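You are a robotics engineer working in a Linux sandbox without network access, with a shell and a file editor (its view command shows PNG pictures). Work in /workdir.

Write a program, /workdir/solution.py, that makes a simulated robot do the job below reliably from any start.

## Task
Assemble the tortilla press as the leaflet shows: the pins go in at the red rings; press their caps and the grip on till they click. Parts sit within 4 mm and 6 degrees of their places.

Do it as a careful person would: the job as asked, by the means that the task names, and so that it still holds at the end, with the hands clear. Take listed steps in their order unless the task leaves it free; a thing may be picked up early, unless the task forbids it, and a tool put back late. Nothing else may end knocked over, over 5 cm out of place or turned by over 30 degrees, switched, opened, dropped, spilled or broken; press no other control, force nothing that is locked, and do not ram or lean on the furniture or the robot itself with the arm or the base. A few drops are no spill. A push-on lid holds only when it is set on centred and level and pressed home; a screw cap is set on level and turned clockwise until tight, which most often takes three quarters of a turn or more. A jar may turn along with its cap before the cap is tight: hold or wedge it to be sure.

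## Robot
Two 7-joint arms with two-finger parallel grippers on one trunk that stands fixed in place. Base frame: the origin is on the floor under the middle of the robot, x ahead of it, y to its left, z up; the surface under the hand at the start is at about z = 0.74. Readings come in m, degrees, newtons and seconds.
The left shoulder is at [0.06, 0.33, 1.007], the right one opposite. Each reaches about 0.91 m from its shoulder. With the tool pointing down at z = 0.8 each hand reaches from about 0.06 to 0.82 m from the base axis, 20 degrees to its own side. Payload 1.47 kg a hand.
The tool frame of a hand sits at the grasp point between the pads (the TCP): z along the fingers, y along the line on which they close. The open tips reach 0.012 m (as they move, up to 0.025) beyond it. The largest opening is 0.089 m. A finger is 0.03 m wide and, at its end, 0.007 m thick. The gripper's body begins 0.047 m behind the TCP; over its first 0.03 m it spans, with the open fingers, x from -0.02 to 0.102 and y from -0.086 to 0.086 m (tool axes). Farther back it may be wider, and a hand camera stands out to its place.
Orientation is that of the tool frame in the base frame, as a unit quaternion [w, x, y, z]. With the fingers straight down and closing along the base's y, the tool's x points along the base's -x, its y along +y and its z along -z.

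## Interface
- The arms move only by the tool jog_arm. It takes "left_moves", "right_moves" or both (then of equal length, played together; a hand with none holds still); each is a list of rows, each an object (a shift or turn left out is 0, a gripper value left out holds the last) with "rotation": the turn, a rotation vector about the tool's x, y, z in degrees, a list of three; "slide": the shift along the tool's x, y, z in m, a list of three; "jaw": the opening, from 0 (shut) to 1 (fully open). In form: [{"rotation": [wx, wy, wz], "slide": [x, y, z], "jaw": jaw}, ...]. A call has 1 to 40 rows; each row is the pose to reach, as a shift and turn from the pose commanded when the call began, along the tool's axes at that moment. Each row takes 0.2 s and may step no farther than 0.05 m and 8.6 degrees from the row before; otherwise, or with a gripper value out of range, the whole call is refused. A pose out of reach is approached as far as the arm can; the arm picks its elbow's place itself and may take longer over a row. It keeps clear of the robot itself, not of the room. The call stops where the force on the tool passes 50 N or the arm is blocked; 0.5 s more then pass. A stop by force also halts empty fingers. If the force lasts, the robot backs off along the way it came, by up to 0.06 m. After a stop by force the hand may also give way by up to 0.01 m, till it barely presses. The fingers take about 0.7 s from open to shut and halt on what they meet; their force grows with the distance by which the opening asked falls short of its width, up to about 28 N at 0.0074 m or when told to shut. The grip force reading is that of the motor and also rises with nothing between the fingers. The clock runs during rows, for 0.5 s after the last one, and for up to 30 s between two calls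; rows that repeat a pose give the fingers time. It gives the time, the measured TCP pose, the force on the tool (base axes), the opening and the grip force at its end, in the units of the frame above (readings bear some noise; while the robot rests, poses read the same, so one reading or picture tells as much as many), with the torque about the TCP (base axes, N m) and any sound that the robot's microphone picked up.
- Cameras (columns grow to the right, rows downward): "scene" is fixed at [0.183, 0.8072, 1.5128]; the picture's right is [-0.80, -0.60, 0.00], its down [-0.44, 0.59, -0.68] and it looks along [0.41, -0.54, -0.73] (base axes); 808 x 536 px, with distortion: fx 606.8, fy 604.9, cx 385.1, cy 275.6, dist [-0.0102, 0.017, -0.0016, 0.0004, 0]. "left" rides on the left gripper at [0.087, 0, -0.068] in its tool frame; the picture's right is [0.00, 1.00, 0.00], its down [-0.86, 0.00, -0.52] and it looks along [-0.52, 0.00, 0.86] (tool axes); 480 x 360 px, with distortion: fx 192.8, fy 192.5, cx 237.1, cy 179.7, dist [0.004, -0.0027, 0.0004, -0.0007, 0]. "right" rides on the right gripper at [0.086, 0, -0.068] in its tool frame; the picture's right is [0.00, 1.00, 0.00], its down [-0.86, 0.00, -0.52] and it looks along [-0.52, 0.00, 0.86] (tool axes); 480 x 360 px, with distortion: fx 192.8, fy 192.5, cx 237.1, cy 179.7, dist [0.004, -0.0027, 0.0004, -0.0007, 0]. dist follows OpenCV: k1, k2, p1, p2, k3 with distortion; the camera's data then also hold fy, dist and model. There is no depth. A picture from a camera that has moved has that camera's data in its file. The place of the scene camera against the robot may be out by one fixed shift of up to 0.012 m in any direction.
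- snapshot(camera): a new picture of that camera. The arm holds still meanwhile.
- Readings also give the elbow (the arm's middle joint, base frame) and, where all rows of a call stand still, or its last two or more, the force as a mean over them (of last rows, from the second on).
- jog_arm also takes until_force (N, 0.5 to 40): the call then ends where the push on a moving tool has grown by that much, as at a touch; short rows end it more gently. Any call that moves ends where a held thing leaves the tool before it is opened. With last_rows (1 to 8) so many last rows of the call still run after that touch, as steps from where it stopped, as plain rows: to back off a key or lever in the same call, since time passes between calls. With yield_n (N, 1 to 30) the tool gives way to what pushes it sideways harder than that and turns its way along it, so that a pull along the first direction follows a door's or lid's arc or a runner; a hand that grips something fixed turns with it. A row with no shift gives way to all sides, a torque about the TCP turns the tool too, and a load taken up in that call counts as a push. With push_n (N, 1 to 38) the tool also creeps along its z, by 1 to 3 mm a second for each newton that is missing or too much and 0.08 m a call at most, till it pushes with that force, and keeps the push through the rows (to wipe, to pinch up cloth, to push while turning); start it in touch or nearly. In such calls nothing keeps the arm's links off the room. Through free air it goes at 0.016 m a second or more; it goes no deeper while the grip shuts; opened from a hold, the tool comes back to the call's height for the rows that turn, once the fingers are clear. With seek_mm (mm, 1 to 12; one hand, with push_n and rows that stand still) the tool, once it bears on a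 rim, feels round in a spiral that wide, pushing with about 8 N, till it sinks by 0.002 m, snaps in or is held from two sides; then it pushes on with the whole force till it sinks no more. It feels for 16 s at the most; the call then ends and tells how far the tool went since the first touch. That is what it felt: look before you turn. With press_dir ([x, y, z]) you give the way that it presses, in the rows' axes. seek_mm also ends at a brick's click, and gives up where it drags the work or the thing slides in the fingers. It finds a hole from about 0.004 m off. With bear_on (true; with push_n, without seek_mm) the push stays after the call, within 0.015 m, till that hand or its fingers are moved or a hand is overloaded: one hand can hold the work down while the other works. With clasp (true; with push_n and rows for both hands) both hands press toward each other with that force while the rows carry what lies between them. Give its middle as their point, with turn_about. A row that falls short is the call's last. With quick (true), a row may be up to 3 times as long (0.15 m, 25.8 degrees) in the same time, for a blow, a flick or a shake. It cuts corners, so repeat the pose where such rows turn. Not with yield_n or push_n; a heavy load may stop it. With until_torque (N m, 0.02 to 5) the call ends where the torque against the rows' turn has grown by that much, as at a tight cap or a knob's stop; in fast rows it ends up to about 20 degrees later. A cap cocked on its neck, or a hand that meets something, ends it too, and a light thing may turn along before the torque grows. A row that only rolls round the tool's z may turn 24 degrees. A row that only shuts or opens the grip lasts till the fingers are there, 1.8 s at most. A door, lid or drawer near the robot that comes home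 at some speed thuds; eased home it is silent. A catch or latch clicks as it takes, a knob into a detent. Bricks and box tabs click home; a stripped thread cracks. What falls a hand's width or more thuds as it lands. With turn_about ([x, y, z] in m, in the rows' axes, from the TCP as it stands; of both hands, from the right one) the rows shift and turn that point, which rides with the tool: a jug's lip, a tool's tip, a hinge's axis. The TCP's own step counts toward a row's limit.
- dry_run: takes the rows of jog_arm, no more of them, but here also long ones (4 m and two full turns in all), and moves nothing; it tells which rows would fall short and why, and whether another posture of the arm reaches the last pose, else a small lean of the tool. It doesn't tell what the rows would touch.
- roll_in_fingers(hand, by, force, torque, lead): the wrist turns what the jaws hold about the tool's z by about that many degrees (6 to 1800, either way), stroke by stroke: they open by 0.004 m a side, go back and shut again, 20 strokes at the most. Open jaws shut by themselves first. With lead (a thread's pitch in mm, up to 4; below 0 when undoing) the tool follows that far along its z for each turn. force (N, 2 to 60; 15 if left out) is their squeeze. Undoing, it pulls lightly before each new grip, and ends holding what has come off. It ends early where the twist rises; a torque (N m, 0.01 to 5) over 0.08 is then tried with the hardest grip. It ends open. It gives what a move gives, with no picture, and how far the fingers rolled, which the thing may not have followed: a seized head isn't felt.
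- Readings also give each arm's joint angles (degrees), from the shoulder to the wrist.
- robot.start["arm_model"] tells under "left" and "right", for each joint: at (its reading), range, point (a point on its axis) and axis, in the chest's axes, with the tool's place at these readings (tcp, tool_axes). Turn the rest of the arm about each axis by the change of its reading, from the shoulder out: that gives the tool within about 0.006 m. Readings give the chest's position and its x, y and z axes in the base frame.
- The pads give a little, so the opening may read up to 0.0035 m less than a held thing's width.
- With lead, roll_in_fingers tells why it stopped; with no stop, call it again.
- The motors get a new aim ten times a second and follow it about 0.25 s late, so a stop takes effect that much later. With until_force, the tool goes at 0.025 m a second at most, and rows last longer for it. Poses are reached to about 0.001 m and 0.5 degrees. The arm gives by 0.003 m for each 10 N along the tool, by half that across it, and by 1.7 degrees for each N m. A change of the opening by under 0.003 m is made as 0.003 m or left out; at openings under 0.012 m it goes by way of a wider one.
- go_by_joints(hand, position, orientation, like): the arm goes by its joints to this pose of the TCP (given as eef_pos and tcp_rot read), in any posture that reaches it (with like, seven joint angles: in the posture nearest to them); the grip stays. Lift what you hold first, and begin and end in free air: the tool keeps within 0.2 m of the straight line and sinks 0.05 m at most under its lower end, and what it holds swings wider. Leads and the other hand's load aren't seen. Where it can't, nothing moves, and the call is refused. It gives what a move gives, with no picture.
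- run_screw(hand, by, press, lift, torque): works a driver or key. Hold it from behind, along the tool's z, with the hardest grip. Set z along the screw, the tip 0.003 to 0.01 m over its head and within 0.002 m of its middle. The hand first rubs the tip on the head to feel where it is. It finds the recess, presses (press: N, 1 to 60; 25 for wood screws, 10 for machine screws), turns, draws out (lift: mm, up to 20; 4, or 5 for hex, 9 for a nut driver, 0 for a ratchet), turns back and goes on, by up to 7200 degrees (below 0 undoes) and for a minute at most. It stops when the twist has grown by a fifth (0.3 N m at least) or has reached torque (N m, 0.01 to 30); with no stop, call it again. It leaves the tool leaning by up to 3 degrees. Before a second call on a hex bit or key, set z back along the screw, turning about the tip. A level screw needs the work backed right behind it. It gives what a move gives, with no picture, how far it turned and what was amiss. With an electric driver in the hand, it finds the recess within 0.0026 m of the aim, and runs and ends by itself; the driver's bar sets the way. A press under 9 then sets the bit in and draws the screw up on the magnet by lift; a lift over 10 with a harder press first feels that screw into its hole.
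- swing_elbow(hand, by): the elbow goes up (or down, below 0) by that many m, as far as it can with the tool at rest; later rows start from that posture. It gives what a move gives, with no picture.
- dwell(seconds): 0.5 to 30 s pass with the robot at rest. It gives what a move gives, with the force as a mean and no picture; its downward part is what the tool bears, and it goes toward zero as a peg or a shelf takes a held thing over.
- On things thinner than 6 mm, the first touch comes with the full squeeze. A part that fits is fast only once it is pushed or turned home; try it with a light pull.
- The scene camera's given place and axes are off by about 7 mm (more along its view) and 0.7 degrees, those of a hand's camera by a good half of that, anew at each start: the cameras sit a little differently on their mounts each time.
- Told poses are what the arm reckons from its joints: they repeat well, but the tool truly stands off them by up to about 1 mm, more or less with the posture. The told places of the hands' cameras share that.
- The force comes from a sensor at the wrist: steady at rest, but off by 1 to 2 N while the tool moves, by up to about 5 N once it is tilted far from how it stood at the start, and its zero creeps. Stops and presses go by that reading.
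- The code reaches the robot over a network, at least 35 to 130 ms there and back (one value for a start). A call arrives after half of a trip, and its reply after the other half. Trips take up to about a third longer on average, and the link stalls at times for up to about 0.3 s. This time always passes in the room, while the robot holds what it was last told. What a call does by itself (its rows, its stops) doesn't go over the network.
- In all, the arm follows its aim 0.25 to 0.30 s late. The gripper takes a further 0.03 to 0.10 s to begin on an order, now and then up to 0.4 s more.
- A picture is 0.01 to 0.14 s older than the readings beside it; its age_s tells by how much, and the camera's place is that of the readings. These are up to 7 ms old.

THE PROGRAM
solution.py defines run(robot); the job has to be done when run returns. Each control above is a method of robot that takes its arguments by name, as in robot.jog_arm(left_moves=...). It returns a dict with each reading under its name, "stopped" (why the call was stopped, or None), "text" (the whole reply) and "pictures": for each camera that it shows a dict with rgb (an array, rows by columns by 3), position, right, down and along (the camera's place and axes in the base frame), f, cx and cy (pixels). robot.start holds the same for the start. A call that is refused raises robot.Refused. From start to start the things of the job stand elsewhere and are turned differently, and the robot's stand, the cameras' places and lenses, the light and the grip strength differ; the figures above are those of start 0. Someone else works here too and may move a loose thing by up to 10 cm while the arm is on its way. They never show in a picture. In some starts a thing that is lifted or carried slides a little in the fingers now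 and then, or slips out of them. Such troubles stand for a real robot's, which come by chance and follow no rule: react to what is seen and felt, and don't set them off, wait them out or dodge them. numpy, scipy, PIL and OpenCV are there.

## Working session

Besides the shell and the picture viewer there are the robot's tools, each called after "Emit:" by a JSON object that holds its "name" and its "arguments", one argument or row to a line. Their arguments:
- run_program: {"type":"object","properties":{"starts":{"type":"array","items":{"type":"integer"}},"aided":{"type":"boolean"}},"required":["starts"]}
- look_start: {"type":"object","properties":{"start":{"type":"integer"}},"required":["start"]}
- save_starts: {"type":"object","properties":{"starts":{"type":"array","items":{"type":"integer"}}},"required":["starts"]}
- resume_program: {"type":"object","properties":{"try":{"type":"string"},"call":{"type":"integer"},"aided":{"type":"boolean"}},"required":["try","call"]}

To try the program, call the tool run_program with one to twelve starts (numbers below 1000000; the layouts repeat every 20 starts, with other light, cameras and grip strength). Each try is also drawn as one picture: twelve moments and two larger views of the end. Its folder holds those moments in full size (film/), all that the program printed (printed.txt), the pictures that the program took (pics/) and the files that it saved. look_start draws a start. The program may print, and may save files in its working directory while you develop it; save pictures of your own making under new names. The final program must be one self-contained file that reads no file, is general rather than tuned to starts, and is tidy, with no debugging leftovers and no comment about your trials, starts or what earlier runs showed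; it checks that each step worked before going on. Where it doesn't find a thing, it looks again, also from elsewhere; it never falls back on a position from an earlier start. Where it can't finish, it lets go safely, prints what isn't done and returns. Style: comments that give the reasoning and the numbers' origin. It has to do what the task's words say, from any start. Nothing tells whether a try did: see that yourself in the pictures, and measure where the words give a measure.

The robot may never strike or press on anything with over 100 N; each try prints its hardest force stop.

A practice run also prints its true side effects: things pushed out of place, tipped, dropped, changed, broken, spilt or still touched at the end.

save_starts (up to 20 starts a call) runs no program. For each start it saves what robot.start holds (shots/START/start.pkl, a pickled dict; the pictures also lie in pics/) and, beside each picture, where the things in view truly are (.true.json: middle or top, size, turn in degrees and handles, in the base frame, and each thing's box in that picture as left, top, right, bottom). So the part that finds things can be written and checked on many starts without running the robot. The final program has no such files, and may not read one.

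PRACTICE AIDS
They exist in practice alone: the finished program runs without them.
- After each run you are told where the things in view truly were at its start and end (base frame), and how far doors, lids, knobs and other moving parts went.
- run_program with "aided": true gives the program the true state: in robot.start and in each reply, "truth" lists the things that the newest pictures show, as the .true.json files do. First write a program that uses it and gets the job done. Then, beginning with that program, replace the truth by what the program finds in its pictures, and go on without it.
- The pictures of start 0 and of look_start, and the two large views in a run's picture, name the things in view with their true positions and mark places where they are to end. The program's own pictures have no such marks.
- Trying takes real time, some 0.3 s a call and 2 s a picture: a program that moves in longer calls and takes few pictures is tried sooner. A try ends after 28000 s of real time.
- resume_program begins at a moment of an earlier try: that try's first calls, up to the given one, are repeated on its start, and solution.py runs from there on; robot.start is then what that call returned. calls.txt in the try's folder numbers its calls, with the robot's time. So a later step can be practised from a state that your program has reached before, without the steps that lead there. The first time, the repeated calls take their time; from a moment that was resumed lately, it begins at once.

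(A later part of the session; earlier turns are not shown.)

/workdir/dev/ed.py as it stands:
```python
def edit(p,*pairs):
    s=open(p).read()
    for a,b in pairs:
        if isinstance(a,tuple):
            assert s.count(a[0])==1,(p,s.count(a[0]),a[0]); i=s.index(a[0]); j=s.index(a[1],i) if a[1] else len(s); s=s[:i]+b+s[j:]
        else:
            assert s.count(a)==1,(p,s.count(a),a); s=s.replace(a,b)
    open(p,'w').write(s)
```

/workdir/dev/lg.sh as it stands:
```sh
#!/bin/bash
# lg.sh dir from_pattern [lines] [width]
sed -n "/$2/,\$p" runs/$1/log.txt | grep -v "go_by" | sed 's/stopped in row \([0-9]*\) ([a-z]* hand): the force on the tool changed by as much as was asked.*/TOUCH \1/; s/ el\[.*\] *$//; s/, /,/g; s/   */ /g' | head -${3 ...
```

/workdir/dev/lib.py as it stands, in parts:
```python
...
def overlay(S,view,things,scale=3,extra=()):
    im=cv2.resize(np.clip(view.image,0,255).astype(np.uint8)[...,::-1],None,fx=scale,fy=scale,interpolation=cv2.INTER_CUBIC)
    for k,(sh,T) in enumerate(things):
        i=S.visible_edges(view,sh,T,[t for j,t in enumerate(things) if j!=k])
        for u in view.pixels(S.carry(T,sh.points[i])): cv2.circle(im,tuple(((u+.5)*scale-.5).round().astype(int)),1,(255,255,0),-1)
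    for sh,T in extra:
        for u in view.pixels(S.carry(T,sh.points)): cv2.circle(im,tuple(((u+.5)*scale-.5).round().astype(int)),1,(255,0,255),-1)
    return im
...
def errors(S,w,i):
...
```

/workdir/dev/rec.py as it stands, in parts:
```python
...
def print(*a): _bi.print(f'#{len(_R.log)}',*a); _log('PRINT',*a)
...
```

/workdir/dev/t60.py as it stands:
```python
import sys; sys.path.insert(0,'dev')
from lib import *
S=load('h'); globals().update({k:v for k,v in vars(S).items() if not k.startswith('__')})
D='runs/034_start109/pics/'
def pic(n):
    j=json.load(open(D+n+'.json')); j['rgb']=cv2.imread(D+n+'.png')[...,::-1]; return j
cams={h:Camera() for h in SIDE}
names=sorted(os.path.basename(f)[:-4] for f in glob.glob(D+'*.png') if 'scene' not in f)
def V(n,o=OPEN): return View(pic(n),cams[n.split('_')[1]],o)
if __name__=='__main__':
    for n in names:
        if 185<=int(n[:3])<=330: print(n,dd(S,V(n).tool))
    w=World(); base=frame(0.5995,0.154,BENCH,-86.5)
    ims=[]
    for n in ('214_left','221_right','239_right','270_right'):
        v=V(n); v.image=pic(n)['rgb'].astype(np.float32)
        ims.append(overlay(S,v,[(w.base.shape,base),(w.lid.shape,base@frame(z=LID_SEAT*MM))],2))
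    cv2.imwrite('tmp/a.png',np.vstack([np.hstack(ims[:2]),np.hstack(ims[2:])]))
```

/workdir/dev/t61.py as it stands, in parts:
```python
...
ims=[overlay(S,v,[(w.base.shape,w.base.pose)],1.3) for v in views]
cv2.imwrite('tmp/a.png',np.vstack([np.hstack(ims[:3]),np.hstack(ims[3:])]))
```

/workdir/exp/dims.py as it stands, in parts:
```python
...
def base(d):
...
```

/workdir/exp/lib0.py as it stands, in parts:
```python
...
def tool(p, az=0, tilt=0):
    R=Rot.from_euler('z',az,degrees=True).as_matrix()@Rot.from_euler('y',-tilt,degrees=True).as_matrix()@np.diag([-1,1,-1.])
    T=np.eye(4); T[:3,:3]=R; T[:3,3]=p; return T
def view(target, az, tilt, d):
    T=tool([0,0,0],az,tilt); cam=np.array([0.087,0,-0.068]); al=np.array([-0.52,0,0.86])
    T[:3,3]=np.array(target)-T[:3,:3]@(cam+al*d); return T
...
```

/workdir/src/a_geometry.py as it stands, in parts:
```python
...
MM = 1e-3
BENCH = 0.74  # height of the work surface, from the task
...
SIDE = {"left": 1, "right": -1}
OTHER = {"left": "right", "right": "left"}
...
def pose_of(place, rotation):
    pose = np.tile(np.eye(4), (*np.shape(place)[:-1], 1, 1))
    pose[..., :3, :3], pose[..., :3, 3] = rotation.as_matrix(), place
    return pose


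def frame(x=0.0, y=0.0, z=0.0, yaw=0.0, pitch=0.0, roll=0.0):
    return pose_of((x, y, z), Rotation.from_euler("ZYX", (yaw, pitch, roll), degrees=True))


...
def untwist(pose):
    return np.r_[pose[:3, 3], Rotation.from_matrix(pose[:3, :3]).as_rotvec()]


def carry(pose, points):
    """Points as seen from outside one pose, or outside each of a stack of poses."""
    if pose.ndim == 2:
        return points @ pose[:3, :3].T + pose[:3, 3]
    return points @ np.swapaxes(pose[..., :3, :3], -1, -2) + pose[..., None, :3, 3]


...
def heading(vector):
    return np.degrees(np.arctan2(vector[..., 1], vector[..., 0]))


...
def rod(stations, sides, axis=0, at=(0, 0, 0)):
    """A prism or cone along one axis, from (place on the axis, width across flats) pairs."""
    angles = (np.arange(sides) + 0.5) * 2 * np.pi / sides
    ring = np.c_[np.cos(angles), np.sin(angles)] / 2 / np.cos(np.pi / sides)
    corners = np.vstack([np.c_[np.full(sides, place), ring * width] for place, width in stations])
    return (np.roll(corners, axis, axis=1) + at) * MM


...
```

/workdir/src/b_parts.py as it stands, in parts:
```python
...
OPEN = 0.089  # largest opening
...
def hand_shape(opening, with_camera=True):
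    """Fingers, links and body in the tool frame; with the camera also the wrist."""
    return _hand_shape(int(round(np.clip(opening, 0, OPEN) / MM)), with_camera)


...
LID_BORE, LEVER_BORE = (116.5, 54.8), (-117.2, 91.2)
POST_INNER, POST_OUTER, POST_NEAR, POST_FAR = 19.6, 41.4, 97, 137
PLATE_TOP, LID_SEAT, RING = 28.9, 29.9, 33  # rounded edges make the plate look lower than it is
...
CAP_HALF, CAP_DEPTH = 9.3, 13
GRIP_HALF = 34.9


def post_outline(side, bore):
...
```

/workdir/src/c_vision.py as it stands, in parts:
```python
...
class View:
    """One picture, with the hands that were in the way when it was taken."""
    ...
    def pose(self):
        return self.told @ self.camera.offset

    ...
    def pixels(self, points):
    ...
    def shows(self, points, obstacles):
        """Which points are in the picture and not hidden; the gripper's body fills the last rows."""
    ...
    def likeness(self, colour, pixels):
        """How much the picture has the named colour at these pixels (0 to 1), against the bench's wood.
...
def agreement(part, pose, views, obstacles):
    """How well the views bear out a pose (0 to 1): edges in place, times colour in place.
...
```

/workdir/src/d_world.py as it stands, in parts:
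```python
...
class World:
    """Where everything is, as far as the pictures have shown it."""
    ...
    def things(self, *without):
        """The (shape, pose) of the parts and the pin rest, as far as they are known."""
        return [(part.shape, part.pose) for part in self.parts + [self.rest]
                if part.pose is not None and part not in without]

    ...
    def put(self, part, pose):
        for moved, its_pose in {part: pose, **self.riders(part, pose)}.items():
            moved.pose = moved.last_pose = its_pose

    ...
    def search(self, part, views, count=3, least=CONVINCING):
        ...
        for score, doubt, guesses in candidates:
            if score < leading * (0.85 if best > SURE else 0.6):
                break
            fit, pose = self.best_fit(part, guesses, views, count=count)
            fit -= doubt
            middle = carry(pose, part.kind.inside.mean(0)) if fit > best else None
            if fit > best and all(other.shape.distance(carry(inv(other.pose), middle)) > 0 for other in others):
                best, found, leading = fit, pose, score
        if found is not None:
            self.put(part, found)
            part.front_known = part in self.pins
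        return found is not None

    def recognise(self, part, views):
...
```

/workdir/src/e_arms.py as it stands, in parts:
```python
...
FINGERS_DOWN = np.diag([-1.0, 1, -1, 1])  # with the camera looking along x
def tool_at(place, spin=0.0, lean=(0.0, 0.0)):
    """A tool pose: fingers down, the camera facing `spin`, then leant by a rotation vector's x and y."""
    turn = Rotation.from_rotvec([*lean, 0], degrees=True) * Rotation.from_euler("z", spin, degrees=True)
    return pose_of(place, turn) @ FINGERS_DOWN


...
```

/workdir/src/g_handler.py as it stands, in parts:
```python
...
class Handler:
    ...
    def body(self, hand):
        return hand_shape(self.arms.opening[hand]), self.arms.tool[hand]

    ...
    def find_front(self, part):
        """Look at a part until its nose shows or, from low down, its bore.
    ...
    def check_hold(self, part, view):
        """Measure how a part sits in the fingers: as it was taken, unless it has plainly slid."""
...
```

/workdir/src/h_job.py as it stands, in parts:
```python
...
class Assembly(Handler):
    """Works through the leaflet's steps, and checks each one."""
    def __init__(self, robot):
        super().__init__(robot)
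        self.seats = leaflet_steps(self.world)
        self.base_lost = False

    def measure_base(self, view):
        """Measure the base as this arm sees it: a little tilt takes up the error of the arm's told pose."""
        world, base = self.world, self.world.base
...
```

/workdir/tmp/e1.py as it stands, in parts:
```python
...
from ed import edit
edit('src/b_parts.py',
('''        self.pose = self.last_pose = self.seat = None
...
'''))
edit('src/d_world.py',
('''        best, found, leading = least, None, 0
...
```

```bash
cd /workdir && cat tmp/o0.txt tmp/o1.txt | sort -k2,2n | awk '{sub("_start","/",$1); print $1,$2,$4,"r",$6,$7,"t",$9,$10}' | paste - -
```

```text
009/28 -178 0.25 r 6/36 0/96 t 50/52 25/65	012/53 -105 0.24 r 43/72 0/36 t 59/61 0/18
015/73 -104 0.18 r 48/60 0/36 t 57/58 0/19	010/22 -96 0.18 r 36/49 0/62 t 56/56 3/22
013/62 -96 0.19 r 36/76 0/43 t 56/56 3/33	014/62 -96 0.20 r 37/77 0/43 t 54/55 3/33
017/62 -96 0.20 r 35/77 0/43 t 56/56 3/34	011/47 -94 0.22 r 37/74 0/50 t 45/45 4/43
012/67 -94 0.26 r 32/71 0/46 t 52/52 2/42	017/67 -94 0.24 r 32/70 0/48 t 52/52 2/41
018/87 -94 0.22 r 36/48 0/55 t 51/51 2/46	016/76 -93 0.23 r 27/58 0/43 t 58/58 3/28
009/23 -91 0.25 r 31/72 0/22 t 48/48 7/37	010/23 -91 0.25 r 30/72 0/22 t 49/49 7/36
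010/30 -91 0.18 r 32/55 0/35 t 60/60 5/26	011/43 -91 0.22 r 22/58 0/50 t 34/34 6/32
012/59 -91 0.25 r 35/53 0/60 t 72/72 0/34	015/79 -91 0.20 r 36/65 0/36 t 60/61 1/39
016/70 -91 0.23 r 23/50 0/60 t 59/59 4/26	018/83 -91 0.11 r 21/50 0/54 t 35/35 7/34
009/20 -89 0.21 r 33/36 0/60 t 58/60 0/33	010/20 -89 0.22 r 32/36 0/60 t 58/60 0/33
013/60 -89 0.20 r 26/36 0/60 t 61/63 0/24	016/60 -89 0.19 r 26/36 0/60 t 61/63 0/24
011/49 -87 0.21 r 26/54 0/65 t 55/55 5/44	012/64 -87 0.26 r 20/48 0/52 t 35/35 9/56
014/64 -87 0.25 r 20/48 0/52 t 34/34 9/56	015/69 -87 0.18 r 21/40 0/68 t 57/57 4/30
010/26 -86 0.28 r 21/52 0/38 t 71/71 0/33	012/57 -86 0.28 r 27/44 0/60 t 67/67 0/24
013/57 -86 0.27 r 27/44 0/60 t 65/65 0/24	014/57 -86 0.27 r 27/44 0/60 t 65/65 0/24
015/77 -86 0.25 r 21/47 0/60 t 66/66 3/36	011/51 -83 0.23 r 24/39 0/70 t 59/59 4/40
015/71 -83 0.19 r 26/52 0/67 t 55/56 5/41	011/45 -80 0.23 r 19/52 0/24 t 55/55 10/54
013/65 -80 0.28 r 23/53 0/21 t 54/54 9/51	018/85 -80 0.31 r 25/51 0/14 t 59/60 9/51
012/55 -77 0.23 r 20/48 0/65 t 56/56 6/45	015/75 -77 0.17 r 24/48 0/63 t 56/56 8/47
~~~~~~^^^^^^   r   t  	~~~~~~^^^^^^   r   t  
~~~~~~~~^^^^^^^^^^^^   r   t  	~~~~~~~~^^^^^^^^^^^^   r   t  
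T=min((true_pose(S,p.name,t) for in r if t['name']==NAMES[p.name]),key=lambda t  	T=min((true_pose(S,p.name,t) for in r if t['name']==NAMES[p.name]),key=lambda t  
T=min((true_pose(S,p.name,t) for in r if t['name']==NAMES[p.name]),key=lambda t  	T=min((true_pose(S,p.name,t) for in r if t['name']==NAMES[p.name]),key=lambda t  
w=job.world; i=int(run.split('start')[1]); W=T@frame(yaw=180) r   t  	w=job.world; i=int(run.split('start')[1]); W=T@frame(yaw=180) r   t  
File "/workdir/dev/lib.py", 98, r <lambda>  t  	File "/workdir/dev/lib.py", 98, r <lambda>  t  
File "/workdir/dev/lib.py", 98, r true_way  t  	File "/workdir/dev/lib.py", 98, r true_way  t  
File "/workdir/dev/t62.py", 31, r <module>  t  	File "/workdir/dev/t62.py", 31, r <module>  t  
Traceback (most call r   t  	Traceback (most call r   t  
TypeError: 'NoneType' is r subscriptable  t  	TypeError: 'NoneType' is r subscriptable  t  
011/41 82 0.29 r 11/39 0/36 t 39/39 19/29	009/21 83 0.24 r 17/34 0/47 t 50/50 21/34
010/21 83 0.23 r 18/34 0/46 t 49/49 21/35	018/81 83 0.27 r 20/30 0/50 t 49/49 20/32
017/74 84 0.26 r 7/36 0/42 t 21/21 25/60	
```

```bash
cd /workdir && python - <<'E'
import sys; sys.path.insert(0,'dev')
from ed import edit
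edit('dev/t62.py',("    w=job.world; i=int","    if job.world.base.pose is None: print(run,'0 0 NOBASE'); continue\n    w=job.world; i=int"))
E
cat tmp/o0.txt tmp/o1.txt | grep _start | grep -v "split\|File" | cut -d' ' -f1 | sort > tmp/seen.txt
(python dev/t62.py 0 > tmp/o0.txt 2>&1 & python dev/t62.py 1 > tmp/o1.txt 2>&1; wait); cat tmp/o0.txt tmp/o1.txt | grep -v -w -F -f tmp/seen.txt | sort -k2,2n | awk '{sub("_start","/",$1); print $1,$2,$4,"r",$6,$7,"t",$9,$10}' | paste - -
```

```text
010/28 -178 0.25 r 6/36 0/95 t 50/52 25/65	011/48 -178 0.24 r 11/36 0/94 t 51/52 22/59
015/68 -178 0.25 r 8/38 0/92 t 56/56 32/69	018/88 -178 0.24 r 12/36 0/92 t 51/52 29/66
032/2008 -178 0.31 r 5/48 0/93 t 63/64 23/56	028/93 -105 0.20 r 48/78 0/38 t 59/59 0/19
027/1133 -104 0.31 r 43/74 0/36 t 62/62 0/18	011/42 -97 0.21 r 45/48 0/42 t 52/52 2/28
012/62 -96 0.20 r 35/76 0/43 t 55/55 3/33	018/82 -96 0.19 r 34/52 0/41 t 56/56 2/20
027/1022 -96 0.19 r 38/53 0/41 t 49/50 2/24	028/102 -96 0.21 r 37/55 0/42 t 53/53 2/27
032/2002 -96 0.25 r 37/55 0/41 t 56/57 2/32	015/78 -95 0.18 r 43/52 0/36 t 63/63 1/23
012/58 -94 0.22 r 39/54 0/36 t 65/66 1/23	013/58 -94 0.22 r 40/54 0/36 t 64/65 1/22
014/58 -94 0.22 r 37/54 0/36 t 64/65 1/23	016/58 -94 0.21 r 37/52 0/36 t 64/65 1/22
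027/1047 -94 0.19 r 34/72 0/53 t 47/47 4/42	028/98 -94 0.13 r 34/76 0/36 t 61/61 0/29
032/2007 -94 0.22 r 29/48 0/66 t 51/51 4/46	012/56 -93 0.20 r 33/56 0/65 t 56/56 2/37
015/76 -93 0.23 r 27/59 0/43 t 58/58 2/27	028/96 -93 0.23 r 31/42 0/54 t 59/59 5/31
011/50 -91 0.16 r 28/78 0/39 t 54/54 3/22	012/52 -91 0.19 r 20/42 0/28 t 47/47 7/24
013/63 -91 0.20 r 24/60 0/35 t 42/42 6/34	014/63 -91 0.20 r 25/59 0/35 t 45/45 6/34
015/70 -91 0.26 r 21/52 0/60 t 59/59 4/26	015/72 -91 0.21 r 16/42 0/49 t 53/53 6/26
018/90 -91 0.20 r 28/48 1/46 t 61/61 5/27	027/1059 -91 0.23 r 20/55 0/36 t 72/72 1/31
027/1090 -91 0.15 r 33/53 1/61 t 49/49 2/20	028/103 -91 0.21 r 16/52 0/31 t 43/43 7/35
028/92 -91 0.21 r 21/42 0/23 t 52/52 5/27	028/99 -91 0.28 r 38/52 0/36 t 72/72 0/29
029/99 -91 0.27 r 39/52 0/36 t 72/72 0/29	032/2003 -91 0.23 r 32/59 0/28 t 45/45 6/32
032/2010 -91 0.18 r 31/56 0/38 t 54/54 4/20	011/40 -89 0.30 r 31/40 0/64 t 64/64 0/32
017/60 -89 0.17 r 27/36 0/60 t 61/63 0/24	018/80 -89 0.21 r 28/36 0/65 t 63/63 0/24
027/1120 -89 0.22 r 21/36 0/60 t 65/65 0/24	028/100 -89 0.23 r 26/36 0/60 t 62/63 0/24
032/2000 -89 0.20 r 29/40 0/36 t 63/63 0/31	011/44 -87 0.21 r 26/39 0/72 t 37/37 11/46
011/46 -87 0.24 r 27/48 0/60 t 71/71 0/31	012/66 -87 0.23 r 33/46 0/60 t 69/69 0/29
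017/69 -87 0.19 r 23/41 0/67 t 56/56 4/30	018/86 -87 0.25 r 29/56 0/36 t 64/64 1/28
027/89 -87 0.23 r 35/54 0/57 t 51/51 4/35	032/2009 -87 0.24 r 26/53 0/69 t 54/54 4/39
036/109 -87 0.15 r 24/48 0/69 t 56/56 4/37	018/84 -86 0.22 r 24/54 0/59 t 42/42 10/54
027/1024 -86 0.21 r 22/53 0/48 t 31/31 10/52	028/97 -86 0.27 r 21/42 0/60 t 66/66 0/24
032/2004 -86 0.25 r 15/48 0/52 t 35/35 10/54	032/2006 -86 0.27 r 32/64 0/60 t 71/71 0/38
018/91 -83 0.25 r 20/37 0/49 t 57/57 7/38	027/1071 -83 0.19 r 16/49 0/49 t 57/57 8/44
032/2011 -83 0.16 r 18/48 0/67 t 50/50 2/35	017/65 -80 0.27 r 23/53 0/22 t 54/54 10/51
032/2005 -80 0.31 r 24/52 0/48 t 63/63 11/49	028/95 -78 0.28 r 16/36 0/67 t 63/64 6/33
027/1115 -77 0.25 r 22/48 0/68 t 55/55 8/40	027/1155 -77 0.19 r 20/36 0/65 t 62/62 10/40
010/25 0 NOBASE r   t  	018/89 0 NOBASE r   t  
013/61 83 0.27 r 8/30 0/60 t 51/51 21/31	016/61 83 0.28 r 7/30 0/61 t 51/51 21/32
028/101 83 0.23 r 30/43 0/40 t 47/47 14/18	032/2001 83 0.30 r 20/30 0/54 t 41/41 19/23
012/54 84 0.23 r 14/40 0/44 t 26/26 27/59	013/54 84 0.24 r 14/40 0/44 t 27/27 27/60
014/54 84 0.24 r 14/41 0/44 t 26/26 27/60	015/74 84 0.26 r 8/36 0/42 t 22/22 25/60
016/74 84 0.27 r 8/36 0/42 t 21/21 25/60	027/1034 84 0.24 r 12/50 0/54 t 20/20 22/53
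028/94 84 0.26 r 15/41 0/54 t 41/41 25/56	
```

```bash
cd /workdir && python - <<'E'
import sys; sys.path.insert(0,'dev')
from ed import edit
edit('src/d_world.py',
("""        if found is not None:
            self.put(part, found)
            part.front_known = part in self.pins
        return found is not None
""","""        if found is not None and part is self.base:
            self.put(part, self.right_way_round(found, views))
        elif found is not None:
            self.put(part, found)
            part.front_known = part in self.pins
        return found is not None

    def right_way_round(self, pose, views):
        \"\"\"The base's edges fit nearly as well when it is turned round, so go by its last heading, or by its rings.\"\"\"
        base, turned = self.base, pose @ frame(yaw=180)
        if base.front_known:
            return pose if pose[:3, 0] @ base.pose[:3, 0] > 0 else turned

        def red_points(guess):
            points, others = carry(guess, RING_POINTS), self.things(base) + [(base.shape, guess)]
            return sum(view.likeness("red", view.pixels(points)[None])[0] @ view.shows(points, others) for view in views)

        lead = red_points(pose) - red_points(turned)
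        base.front_known = abs(lead) > 3  # on the plain side of the posts, hardly one point ever looks red
        return turned if lead < -3 else pose
"""))
edit('src/b_parts.py',
("""GRIP_HALF = 34.9
""","""GRIP_HALF = 34.9
RING_POINTS = np.vstack([rod([(POST_OUTER + 0.5, 22)], 12, at=(0, *bore)) for bore in (LID_BORE, LEVER_BORE)])
"""))
edit('src/h_job.py',
("""            self.base_lost = False
        if seat.part not in world.mounted:""","""            self.base_lost = False
        if not world.base.front_known:
            self.find_front(world.base)
        if seat.part not in world.mounted:"""))
E
awk 'length>120' src/*.py
cat > dev/t63.py <<'E'
import sys; sys.path.insert(0,'dev')
from t60 import *
# survey of 034/109 from its saved pictures, with and without the ring test
def survey(rings):
    class R: start={**{f'{h}_tcp_rot':[0,0,1,0] for h in SIDE},**{f'{h}_eef_pos':V('000_'+h).tool[:3,3] for h in SIDE},**{f'{h}_width':OPEN for h in SIDE},**{f'{h}_force':[0,0,0] for h in SIDE},**{f'{h}_joint angles':[0]*7 for h in SIDE},'pictures':{h:pic('000_'+h) for h in SIDE}}
    job=Assembly(R); w=job.world
    if not rings: w.right_way_round=lambda p,v:(print('  search gave',round(heading(p[:,0]))),p)[1]
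    park=lambda h:(hand_shape(OPEN),tool_at((0.4,0.52*SIDE[h],1.0),130*SIDE[h]))
    views=[View(pic(n),job.cameras[n[4:]],OPEN,park(OTHER[n[4:]])) for n in names[2:8]]
    job.sweep=lambda:views; job.survey()
    print(rings,errors(S,w,109),w.base.front_known)
    for h in SIDE: u=untwist(job.cameras[h].offset); print('  ',h,(u[:3]*1000).round(2),np.degrees(u[3:]).round(2))
    return job
if __name__=='__main__':
    survey(False); job=survey(True)
    pickle.dump({h:(c.offset,c.wood) for h,c in job.cameras.items()},open('tmp/c109.pkl','wb'))
E
python dev/t63.py
```

```text
            return sum(view.likeness("red", view.pixels(points)[None])[0] @ view.shows(points, others) for view in views)
  search gave -87
False base:0.7/0 lid:1.3/-0 ever:1.2/-180!! grip:1.8/-0 pin:1.1/0 pin:0.9/0 cap:1.5/-1 cap:1.7/-89 rest:1.9/0 False
   left [-1.49  1.58  3.17] [ 0.15 -0.11 -0.91]
   right [2.44 0.02 4.75] [ 0.1  -0.07 -0.31]
True base:0.7/0 lid:1.3/-0 ever:1.2/-180!! grip:1.8/-0 pin:1.1/0 pin:0.9/0 cap:1.5/-1 cap:1.7/-89 rest:1.9/0 True
   left [-1.49  1.58  3.17] [ 0.15 -0.11 -0.91]
   right [2.44 0.02 4.75] [ 0.1  -0.07 -0.31]
```

```bash
cd /workdir && python - <<'E'
import sys; sys.path.insert(0,'dev')
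from ed import edit
edit('src/d_world.py',
("""            points, others = carry(guess, RING_POINTS), self.things(base) + [(base.shape, guess)]
            return sum(view.likeness("red", view.pixels(points)[None])[0] @ view.shows(points, others) for view in views)
""","""            rings, others = carry(guess, RING_POINTS), self.things(base) + [(base.shape, guess)]
            return sum(view.likeness("red", view.pixels(rings)[None])[0] @ view.shows(rings, others) for view in views)
"""))
E
awk 'length>120' src/*.py
cat > dev/t64.py <<'E'
import sys; sys.path.insert(0,'dev')
from t63 import *
job=survey(True); w=job.world
base=frame(0.600,0.154,BENCH,-86.3); w.put(w.base,base); w.put(w.lid,base@frame(z=LID_SEAT*MM)); w.mounted=[w.lid]
w.pins[0].pose=w.caps[0].pose=None
seat=job.seats[3]; L=w.lever
tool=pose_of((0.5662,0.1501,0.8905),Rotation.from_quat([1,0.027,0.001,0]))
job.arms.tool['left']=tool; job.arms.opening['left']=0.0357
v=View(pic('241_right'),job.cameras['right'],OPEN,job.body('left')); v.image=cv2.GaussianBlur(pic('241_right')['rgb'].astype(np.float32),(0,0),.6)
job.measure_base(v); print(dd(S,w.base.pose@FINGERS_DOWN))
bf=World.best_fit
def spy(self,part,guesses,views,*a,**k):
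    r=bf(self,part,guesses,views,*a,**k); d=untwist(inv(guesses[0])@r[1]); print('  fit',round(r[0],2),(d[:3]*1000).round(1),np.degrees(d[3:]).round(1)); return r
World.best_fit=spy
ims=[]
for drop in (0,8,16,23):
    P=frame(0.5662-0.002,0.150,0.8905+0.0-0.0242-0.002-drop*MM,-86.9)
    L.hand,L.width='left',0.0356; L.pose=P; L.grasp=inv(P)@tool
    print(drop,round(P[2,3],4),round(agreement(L,P,[v],w.things(L)),2)); job.check_hold(L,v)
    ims.append(overlay(S,v,[(L.shape,L.pose)],4,extra=[(hand_shape(.0357,False),tool)][:drop==0])[160:900,500:1250])
cv2.imwrite('tmp/a.png',np.vstack([np.hstack(ims[:2]),np.hstack(ims[2:])]))
E
python dev/t64.py; dev/lg.sh 028_start100 "STEP lever$" 45
```

```text
True base:0.7/0 lid:1.3/-0 ever:1.2/-180!! grip:1.8/-0 pin:1.1/0 pin:0.9/0 cap:1.5/-1 cap:1.7/-89 rest:1.9/0 True
   left [-1.49  1.58  3.17] [ 0.15 -0.11 -0.91]
   right [2.44 0.02 4.75] [ 0.1  -0.07 -0.31]
[600, 153, 739] -86/0
0 0.8643 0.32
  fit 0.48 [ 0.7 -0.8 -0.1] [0.2 0.  0.2]
  fit 0.31 [ 0.2 -0.3 -4. ] [5.3 0.  0. ]
8 0.8563 0.14
  fit 0.14 [ 0.5  0.2 -0.8] [0.5 0.1 0.2]
  fit 0.3 [-0.3  0.6 -3.2] [ 8.9 -0.  -0. ]
16 0.8483 0.12
  fit 0.25 [ 1.3  0.7 -1.3] [-0.   0.  -0.1]
  fit 0.28 [ 1.8  0.9 -6.2] [ 3.4 -0.1  0. ]
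  fit 0.45 [ 1.4 -0.5 -1.5] [-3.8 -0.   0.2]
23 0.8413 0.15
  fit 0.44 [ 3.1  0.5 -0.9] [-0.2 -0.1  0.1]
  fit 0.41 [ 1.7  0.5 -3. ] [-0.  -0.   0.1]
STEP lever
 FIND_FRONT lever
 # 183 t416 jog 10.0 L [661.4,229.6,887.7] -150/0 w88.5 F[-0.28,-0.23,0.34] 
 # 185 t421 jog L [666.9,93.0,899.8] 150/20 w88.5 F[-0.17,-0.12,0.48]
 # 186 t422 jog 10.0 L [666.6,93.6,882.0] 150/20 w88.5 F[-0.06,-0.09,0.49] 
 # 187 snap left
 fit lever 0.70 [-1.0,-0.4,-0.1] [-0.0,0.0,0.1]
 fit lever 0.61 [0.0,-0.1,-0.1] [0.0,-0.0,-0.0]
 signs 0.7 0.56
 PLAN lever left [730.7,72.7,770.6] -180/15 -> [571.1,200.2,849.0] -178/15 final
 PICK lever
 # 188 t424 jog 10.0 L [666.3,93.3,899.9] 150/20 w88.5 F[0.01,-0.14,0.31] 
 # 190 t428 jog L [719.6,72.5,890.8] 180/15 w44.7 F[-0.06,-0.05,0.39]
 # 191 t432 jog 10.0 L [719.3,72.3,813.9] -180/15 w44.7 F[-0.24,-0.01,0.39] 
 # 192 snap left
 fit lever 0.65 [0.6,0.0,0.3] [0.0,0.0,-0.0]
 # 193 t435 jog 10.0 L [731.4,71.9,771.1] -180/15 w44.7 F[-0.22,-0.1,0.19] 
 # 194 t437 jog L [731.4,71.9,771.2] -180/15 w36.0 F[-0.35,-0.07,0.46]
 # 195 t443 jog 10.0 L [731.7,71.3,907.3] -180/15 w36.0 F[-0.31,-0.11,-0.67] 
 # 197 t446 jog L [571.8,199.9,907.5] -178/15 w36.0 F[-0.37,0.09,-0.59]
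 # 198 t447 jog 10.0 L [571.9,200.1,895.8] -178/15 w36.0 F[-0.24,-0.19,-0.47] 
 # 200 t454 jog R [613.3,10.6,1044.7] -150/40 w88.5 F[0.85,0.15,0.34]
 # 201 snap right
 fit base 0.69 [-0.2,1.4,0.1] [0.2,0.0,0.1]
 fit lever 0.50 [0.5,1.1,-1.1] [0.2,0.0,0.2]
 fit lever 0.73 [-0.4,1.3,-5.0] [2.5,0.3,0.3]
 sight [41.7,0.3,2.2]
 GUIDE [41.7,0.3,2.2]
 # 202 t457 jog 4.0 L [572.3,200.8,859.6] -178/13 w36.0 F[0.02,-0.36,-0.65] 
 short 6.3
 # 203 snap right
 fit base 0.68 [-0.0,0.0,0.0] [0.0,0.0,0.1]
 fit lever 0.27 [0.2,0.5,0.3] [-0.2,0.2,0.1]
 fit lever 0.26 [0.2,0.7,0.3] [-0.4,0.2,0.2]
 sight [6.5,0.1,0.5]
 # 204 t459 jog 4.0 L [572.4,200.5,854.2] -179/13 w36.0 F[0.1,-0.5,0.7] TOUCH 5
 short 1.1
 # 205 t460 jog L [572.4,200.5,854.1] -179/13 w40.5 F[-0.1,-0.31,0.42]
 # 206 t463 jog 10.0 L [562.5,200.6,897.9] -179/13 w40.5 F[-0.13,-0.21,0.31] 
 EXAMINE [1.1,0.4,0.2]
 # 208 t469 jog R [399.6,-519.7,1000.8] -130/0 w88.5 F[0.38,-0.43,0.19]
 # 210 t471 jog 10.0 L [562.4,200.8,901.7] -179/13 w40.5 F[-0.23,-0.13,0.29] 
 # 212 t475 jog L [571.8,163.2,982.4] -120/0 w88.8 F[-0.1,-0.03,0.37]
 # 213 snap left
 fit base 0.66 [-0.1,-1.2,0.5] [-0.2,-0.0,0.1]
```

View /workdir/tmp/a.png

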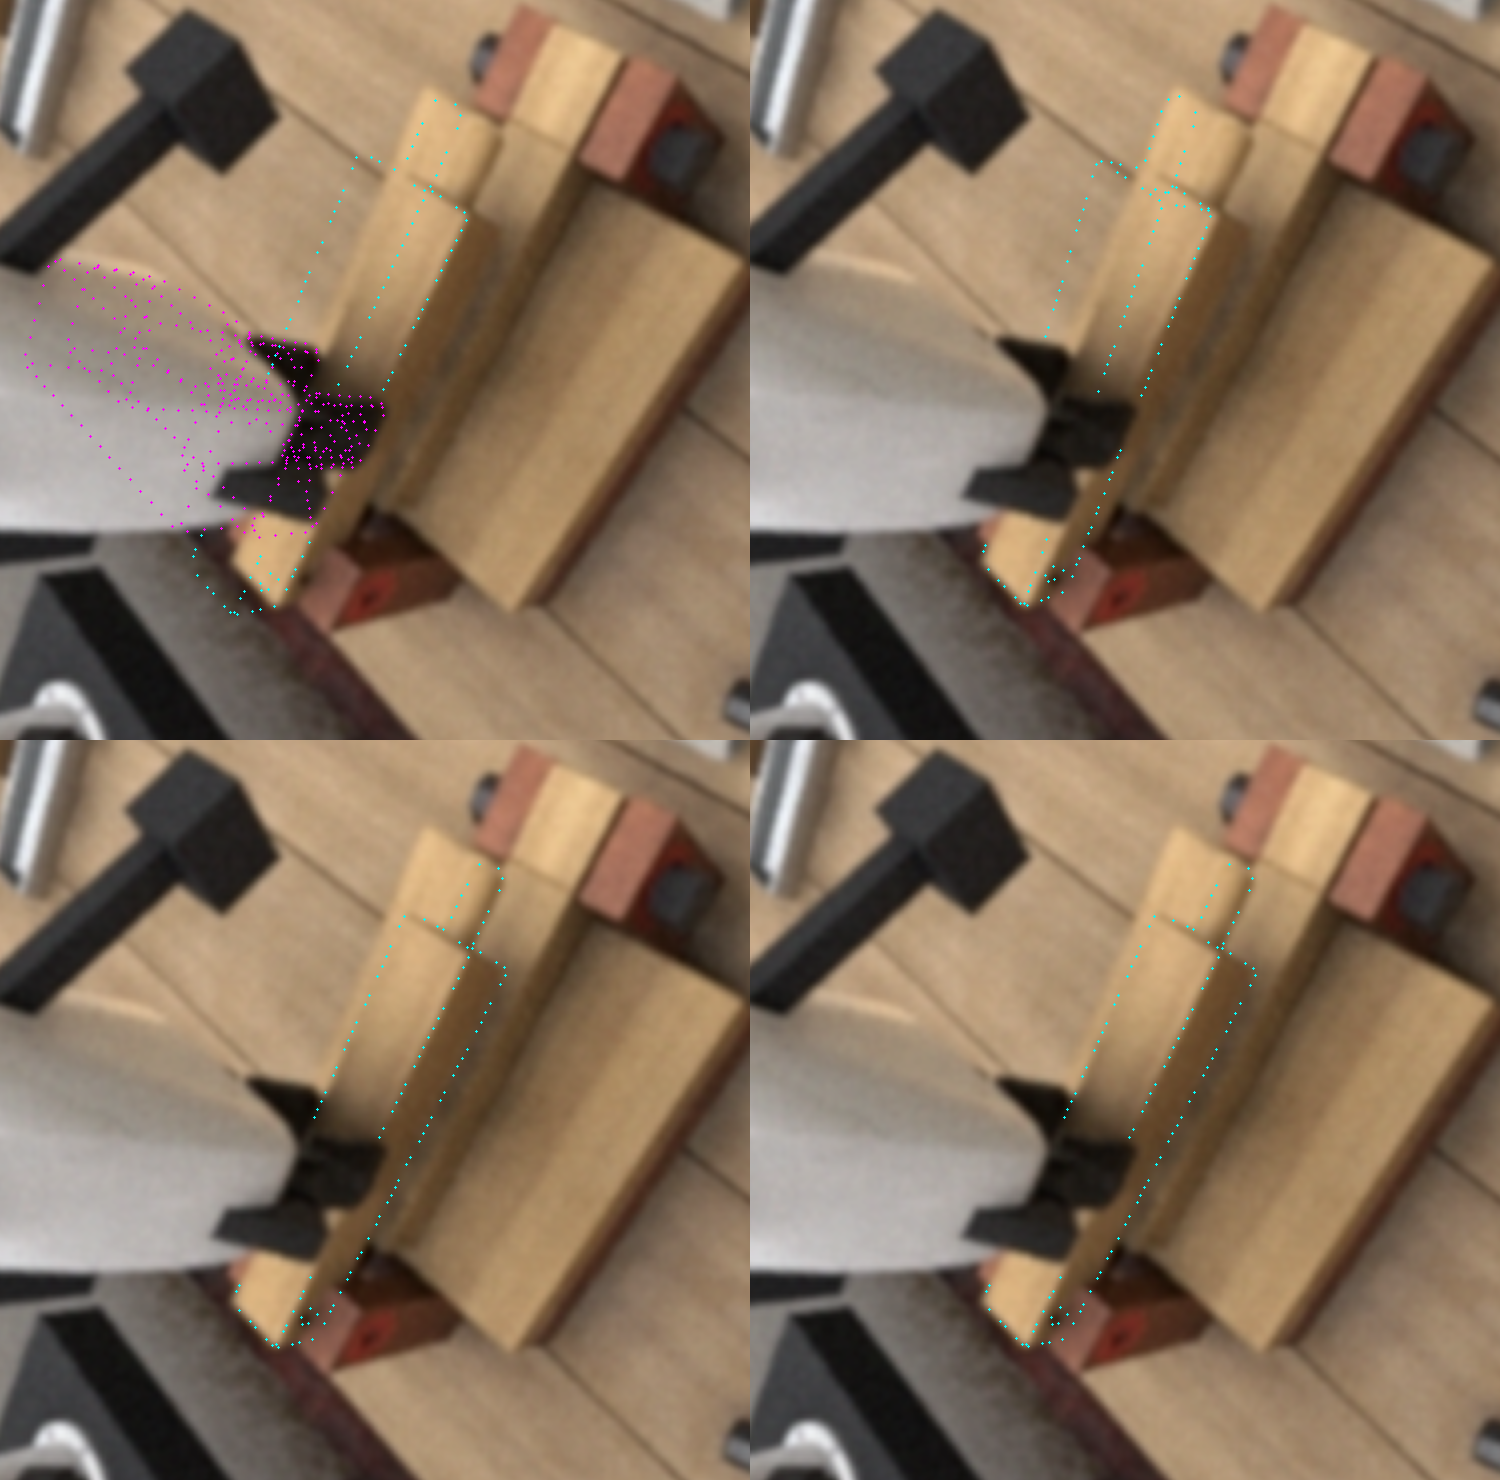

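```bash
cd /workdir && ls runs/035_start109/pics/ && cat > dev/t65.py <<'E'
import sys; sys.path.insert(0,'dev')
from t63 import *
import t60
job=survey(True); w=job.world
base=frame(0.600,0.154,BENCH,-86.3); w.put(w.base,base); w.put(w.lid,base@frame(z=LID_SEAT*MM)); w.mounted=[w.lid]
w.pins[0].pose=w.caps[0].pose=None
seat=job.seats[3]; L=w.lever
t60.D='runs/035_start109/pics/'; n=sorted(glob.glob(t60.D+'*left.png'))[-1].split('/')[-1][:-4]
v=View(pic(n),job.cameras['left'],0.0357); tool=v.tool
job.arms.tool['left']=tool; job.arms.opening['left']=0.0357
bf=World.best_fit
def spy(self,part,guesses,views,*a,**k):
    r=bf(self,part,guesses,views,*a,**k); d=untwist(inv(guesses[0])@r[1]); print('  fit',round(r[0],2),(d[:3]*1000).round(1),np.degrees(d[3:]).round(1)); return r
World.best_fit=spy
ims=[]
for drop in (0,8,16,23):
    P=frame(0.5662-0.002,0.150,0.8905+0.0-0.0242-0.002-drop*MM,-86.9)
    L.hand,L.width='left',0.0356; L.pose=P; L.grasp=inv(P)@tool
    print(drop,round(P[2,3],4),round(agreement(L,P,[v],w.things(L)),2)); job.check_hold(L,v)
    ims.append(overlay(S,v,[(L.shape,L.pose)],1.6))
cv2.imwrite('tmp/a.png',np.vstack([np.hstack(ims[:2]),np.hstack(ims[2:])]))
E
python dev/t65.py
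```

```text
243_right.json
243_right.png
244_left.json
244_left.png
True base:0.7/0 lid:1.3/-0 ever:1.2/-180!! grip:1.8/-0 pin:1.1/0 pin:0.9/0 cap:1.5/-1 cap:1.7/-89 rest:1.9/0 True
   left [-1.49  1.58  3.17] [ 0.15 -0.11 -0.91]
   right [2.44 0.02 4.75] [ 0.1  -0.07 -0.31]
0 0.8643 0.01
  fit 0.02 [0.  0.1 0.8] [ 0.  0. -0.]
  fit 0.14 [ 0.  -4.9 -0.8] [-12.2   0.   -0. ]
  fit 0.14 [ 0.  -0.6  2.2] [-1.5 -0.   0. ]
8 0.8563 0.01
  fit 0.02 [ 0.1 -0.   1.3] [0.1 0.  0. ]
  fit 0.33 [ -0.1  -2.  -10.5] [-1.2 -0.  -0. ]
  fit 0.37 [-0.2  0.   0.2] [ 0.2 -0.  -0.1]
16 0.8483 0.08
  fit 0.33 [-0.3 -2.  -2. ] [-0.9 -0.  -0. ]
  fit 0.3 [ 0.1 -2.  -8.5] [-5.5  0.   0. ]
  fit 0.3 [ 0.1 -0.   0. ] [ 0. -0.  0.]
23 0.8413 0.09
  fit 0.43 [ 0.2 -1.2  1.1] [ 0.2 -0.   0. ]
  fit 0.52 [ 0.5 -0.8 -0.3] [ 1.  -0.   0.1]
```

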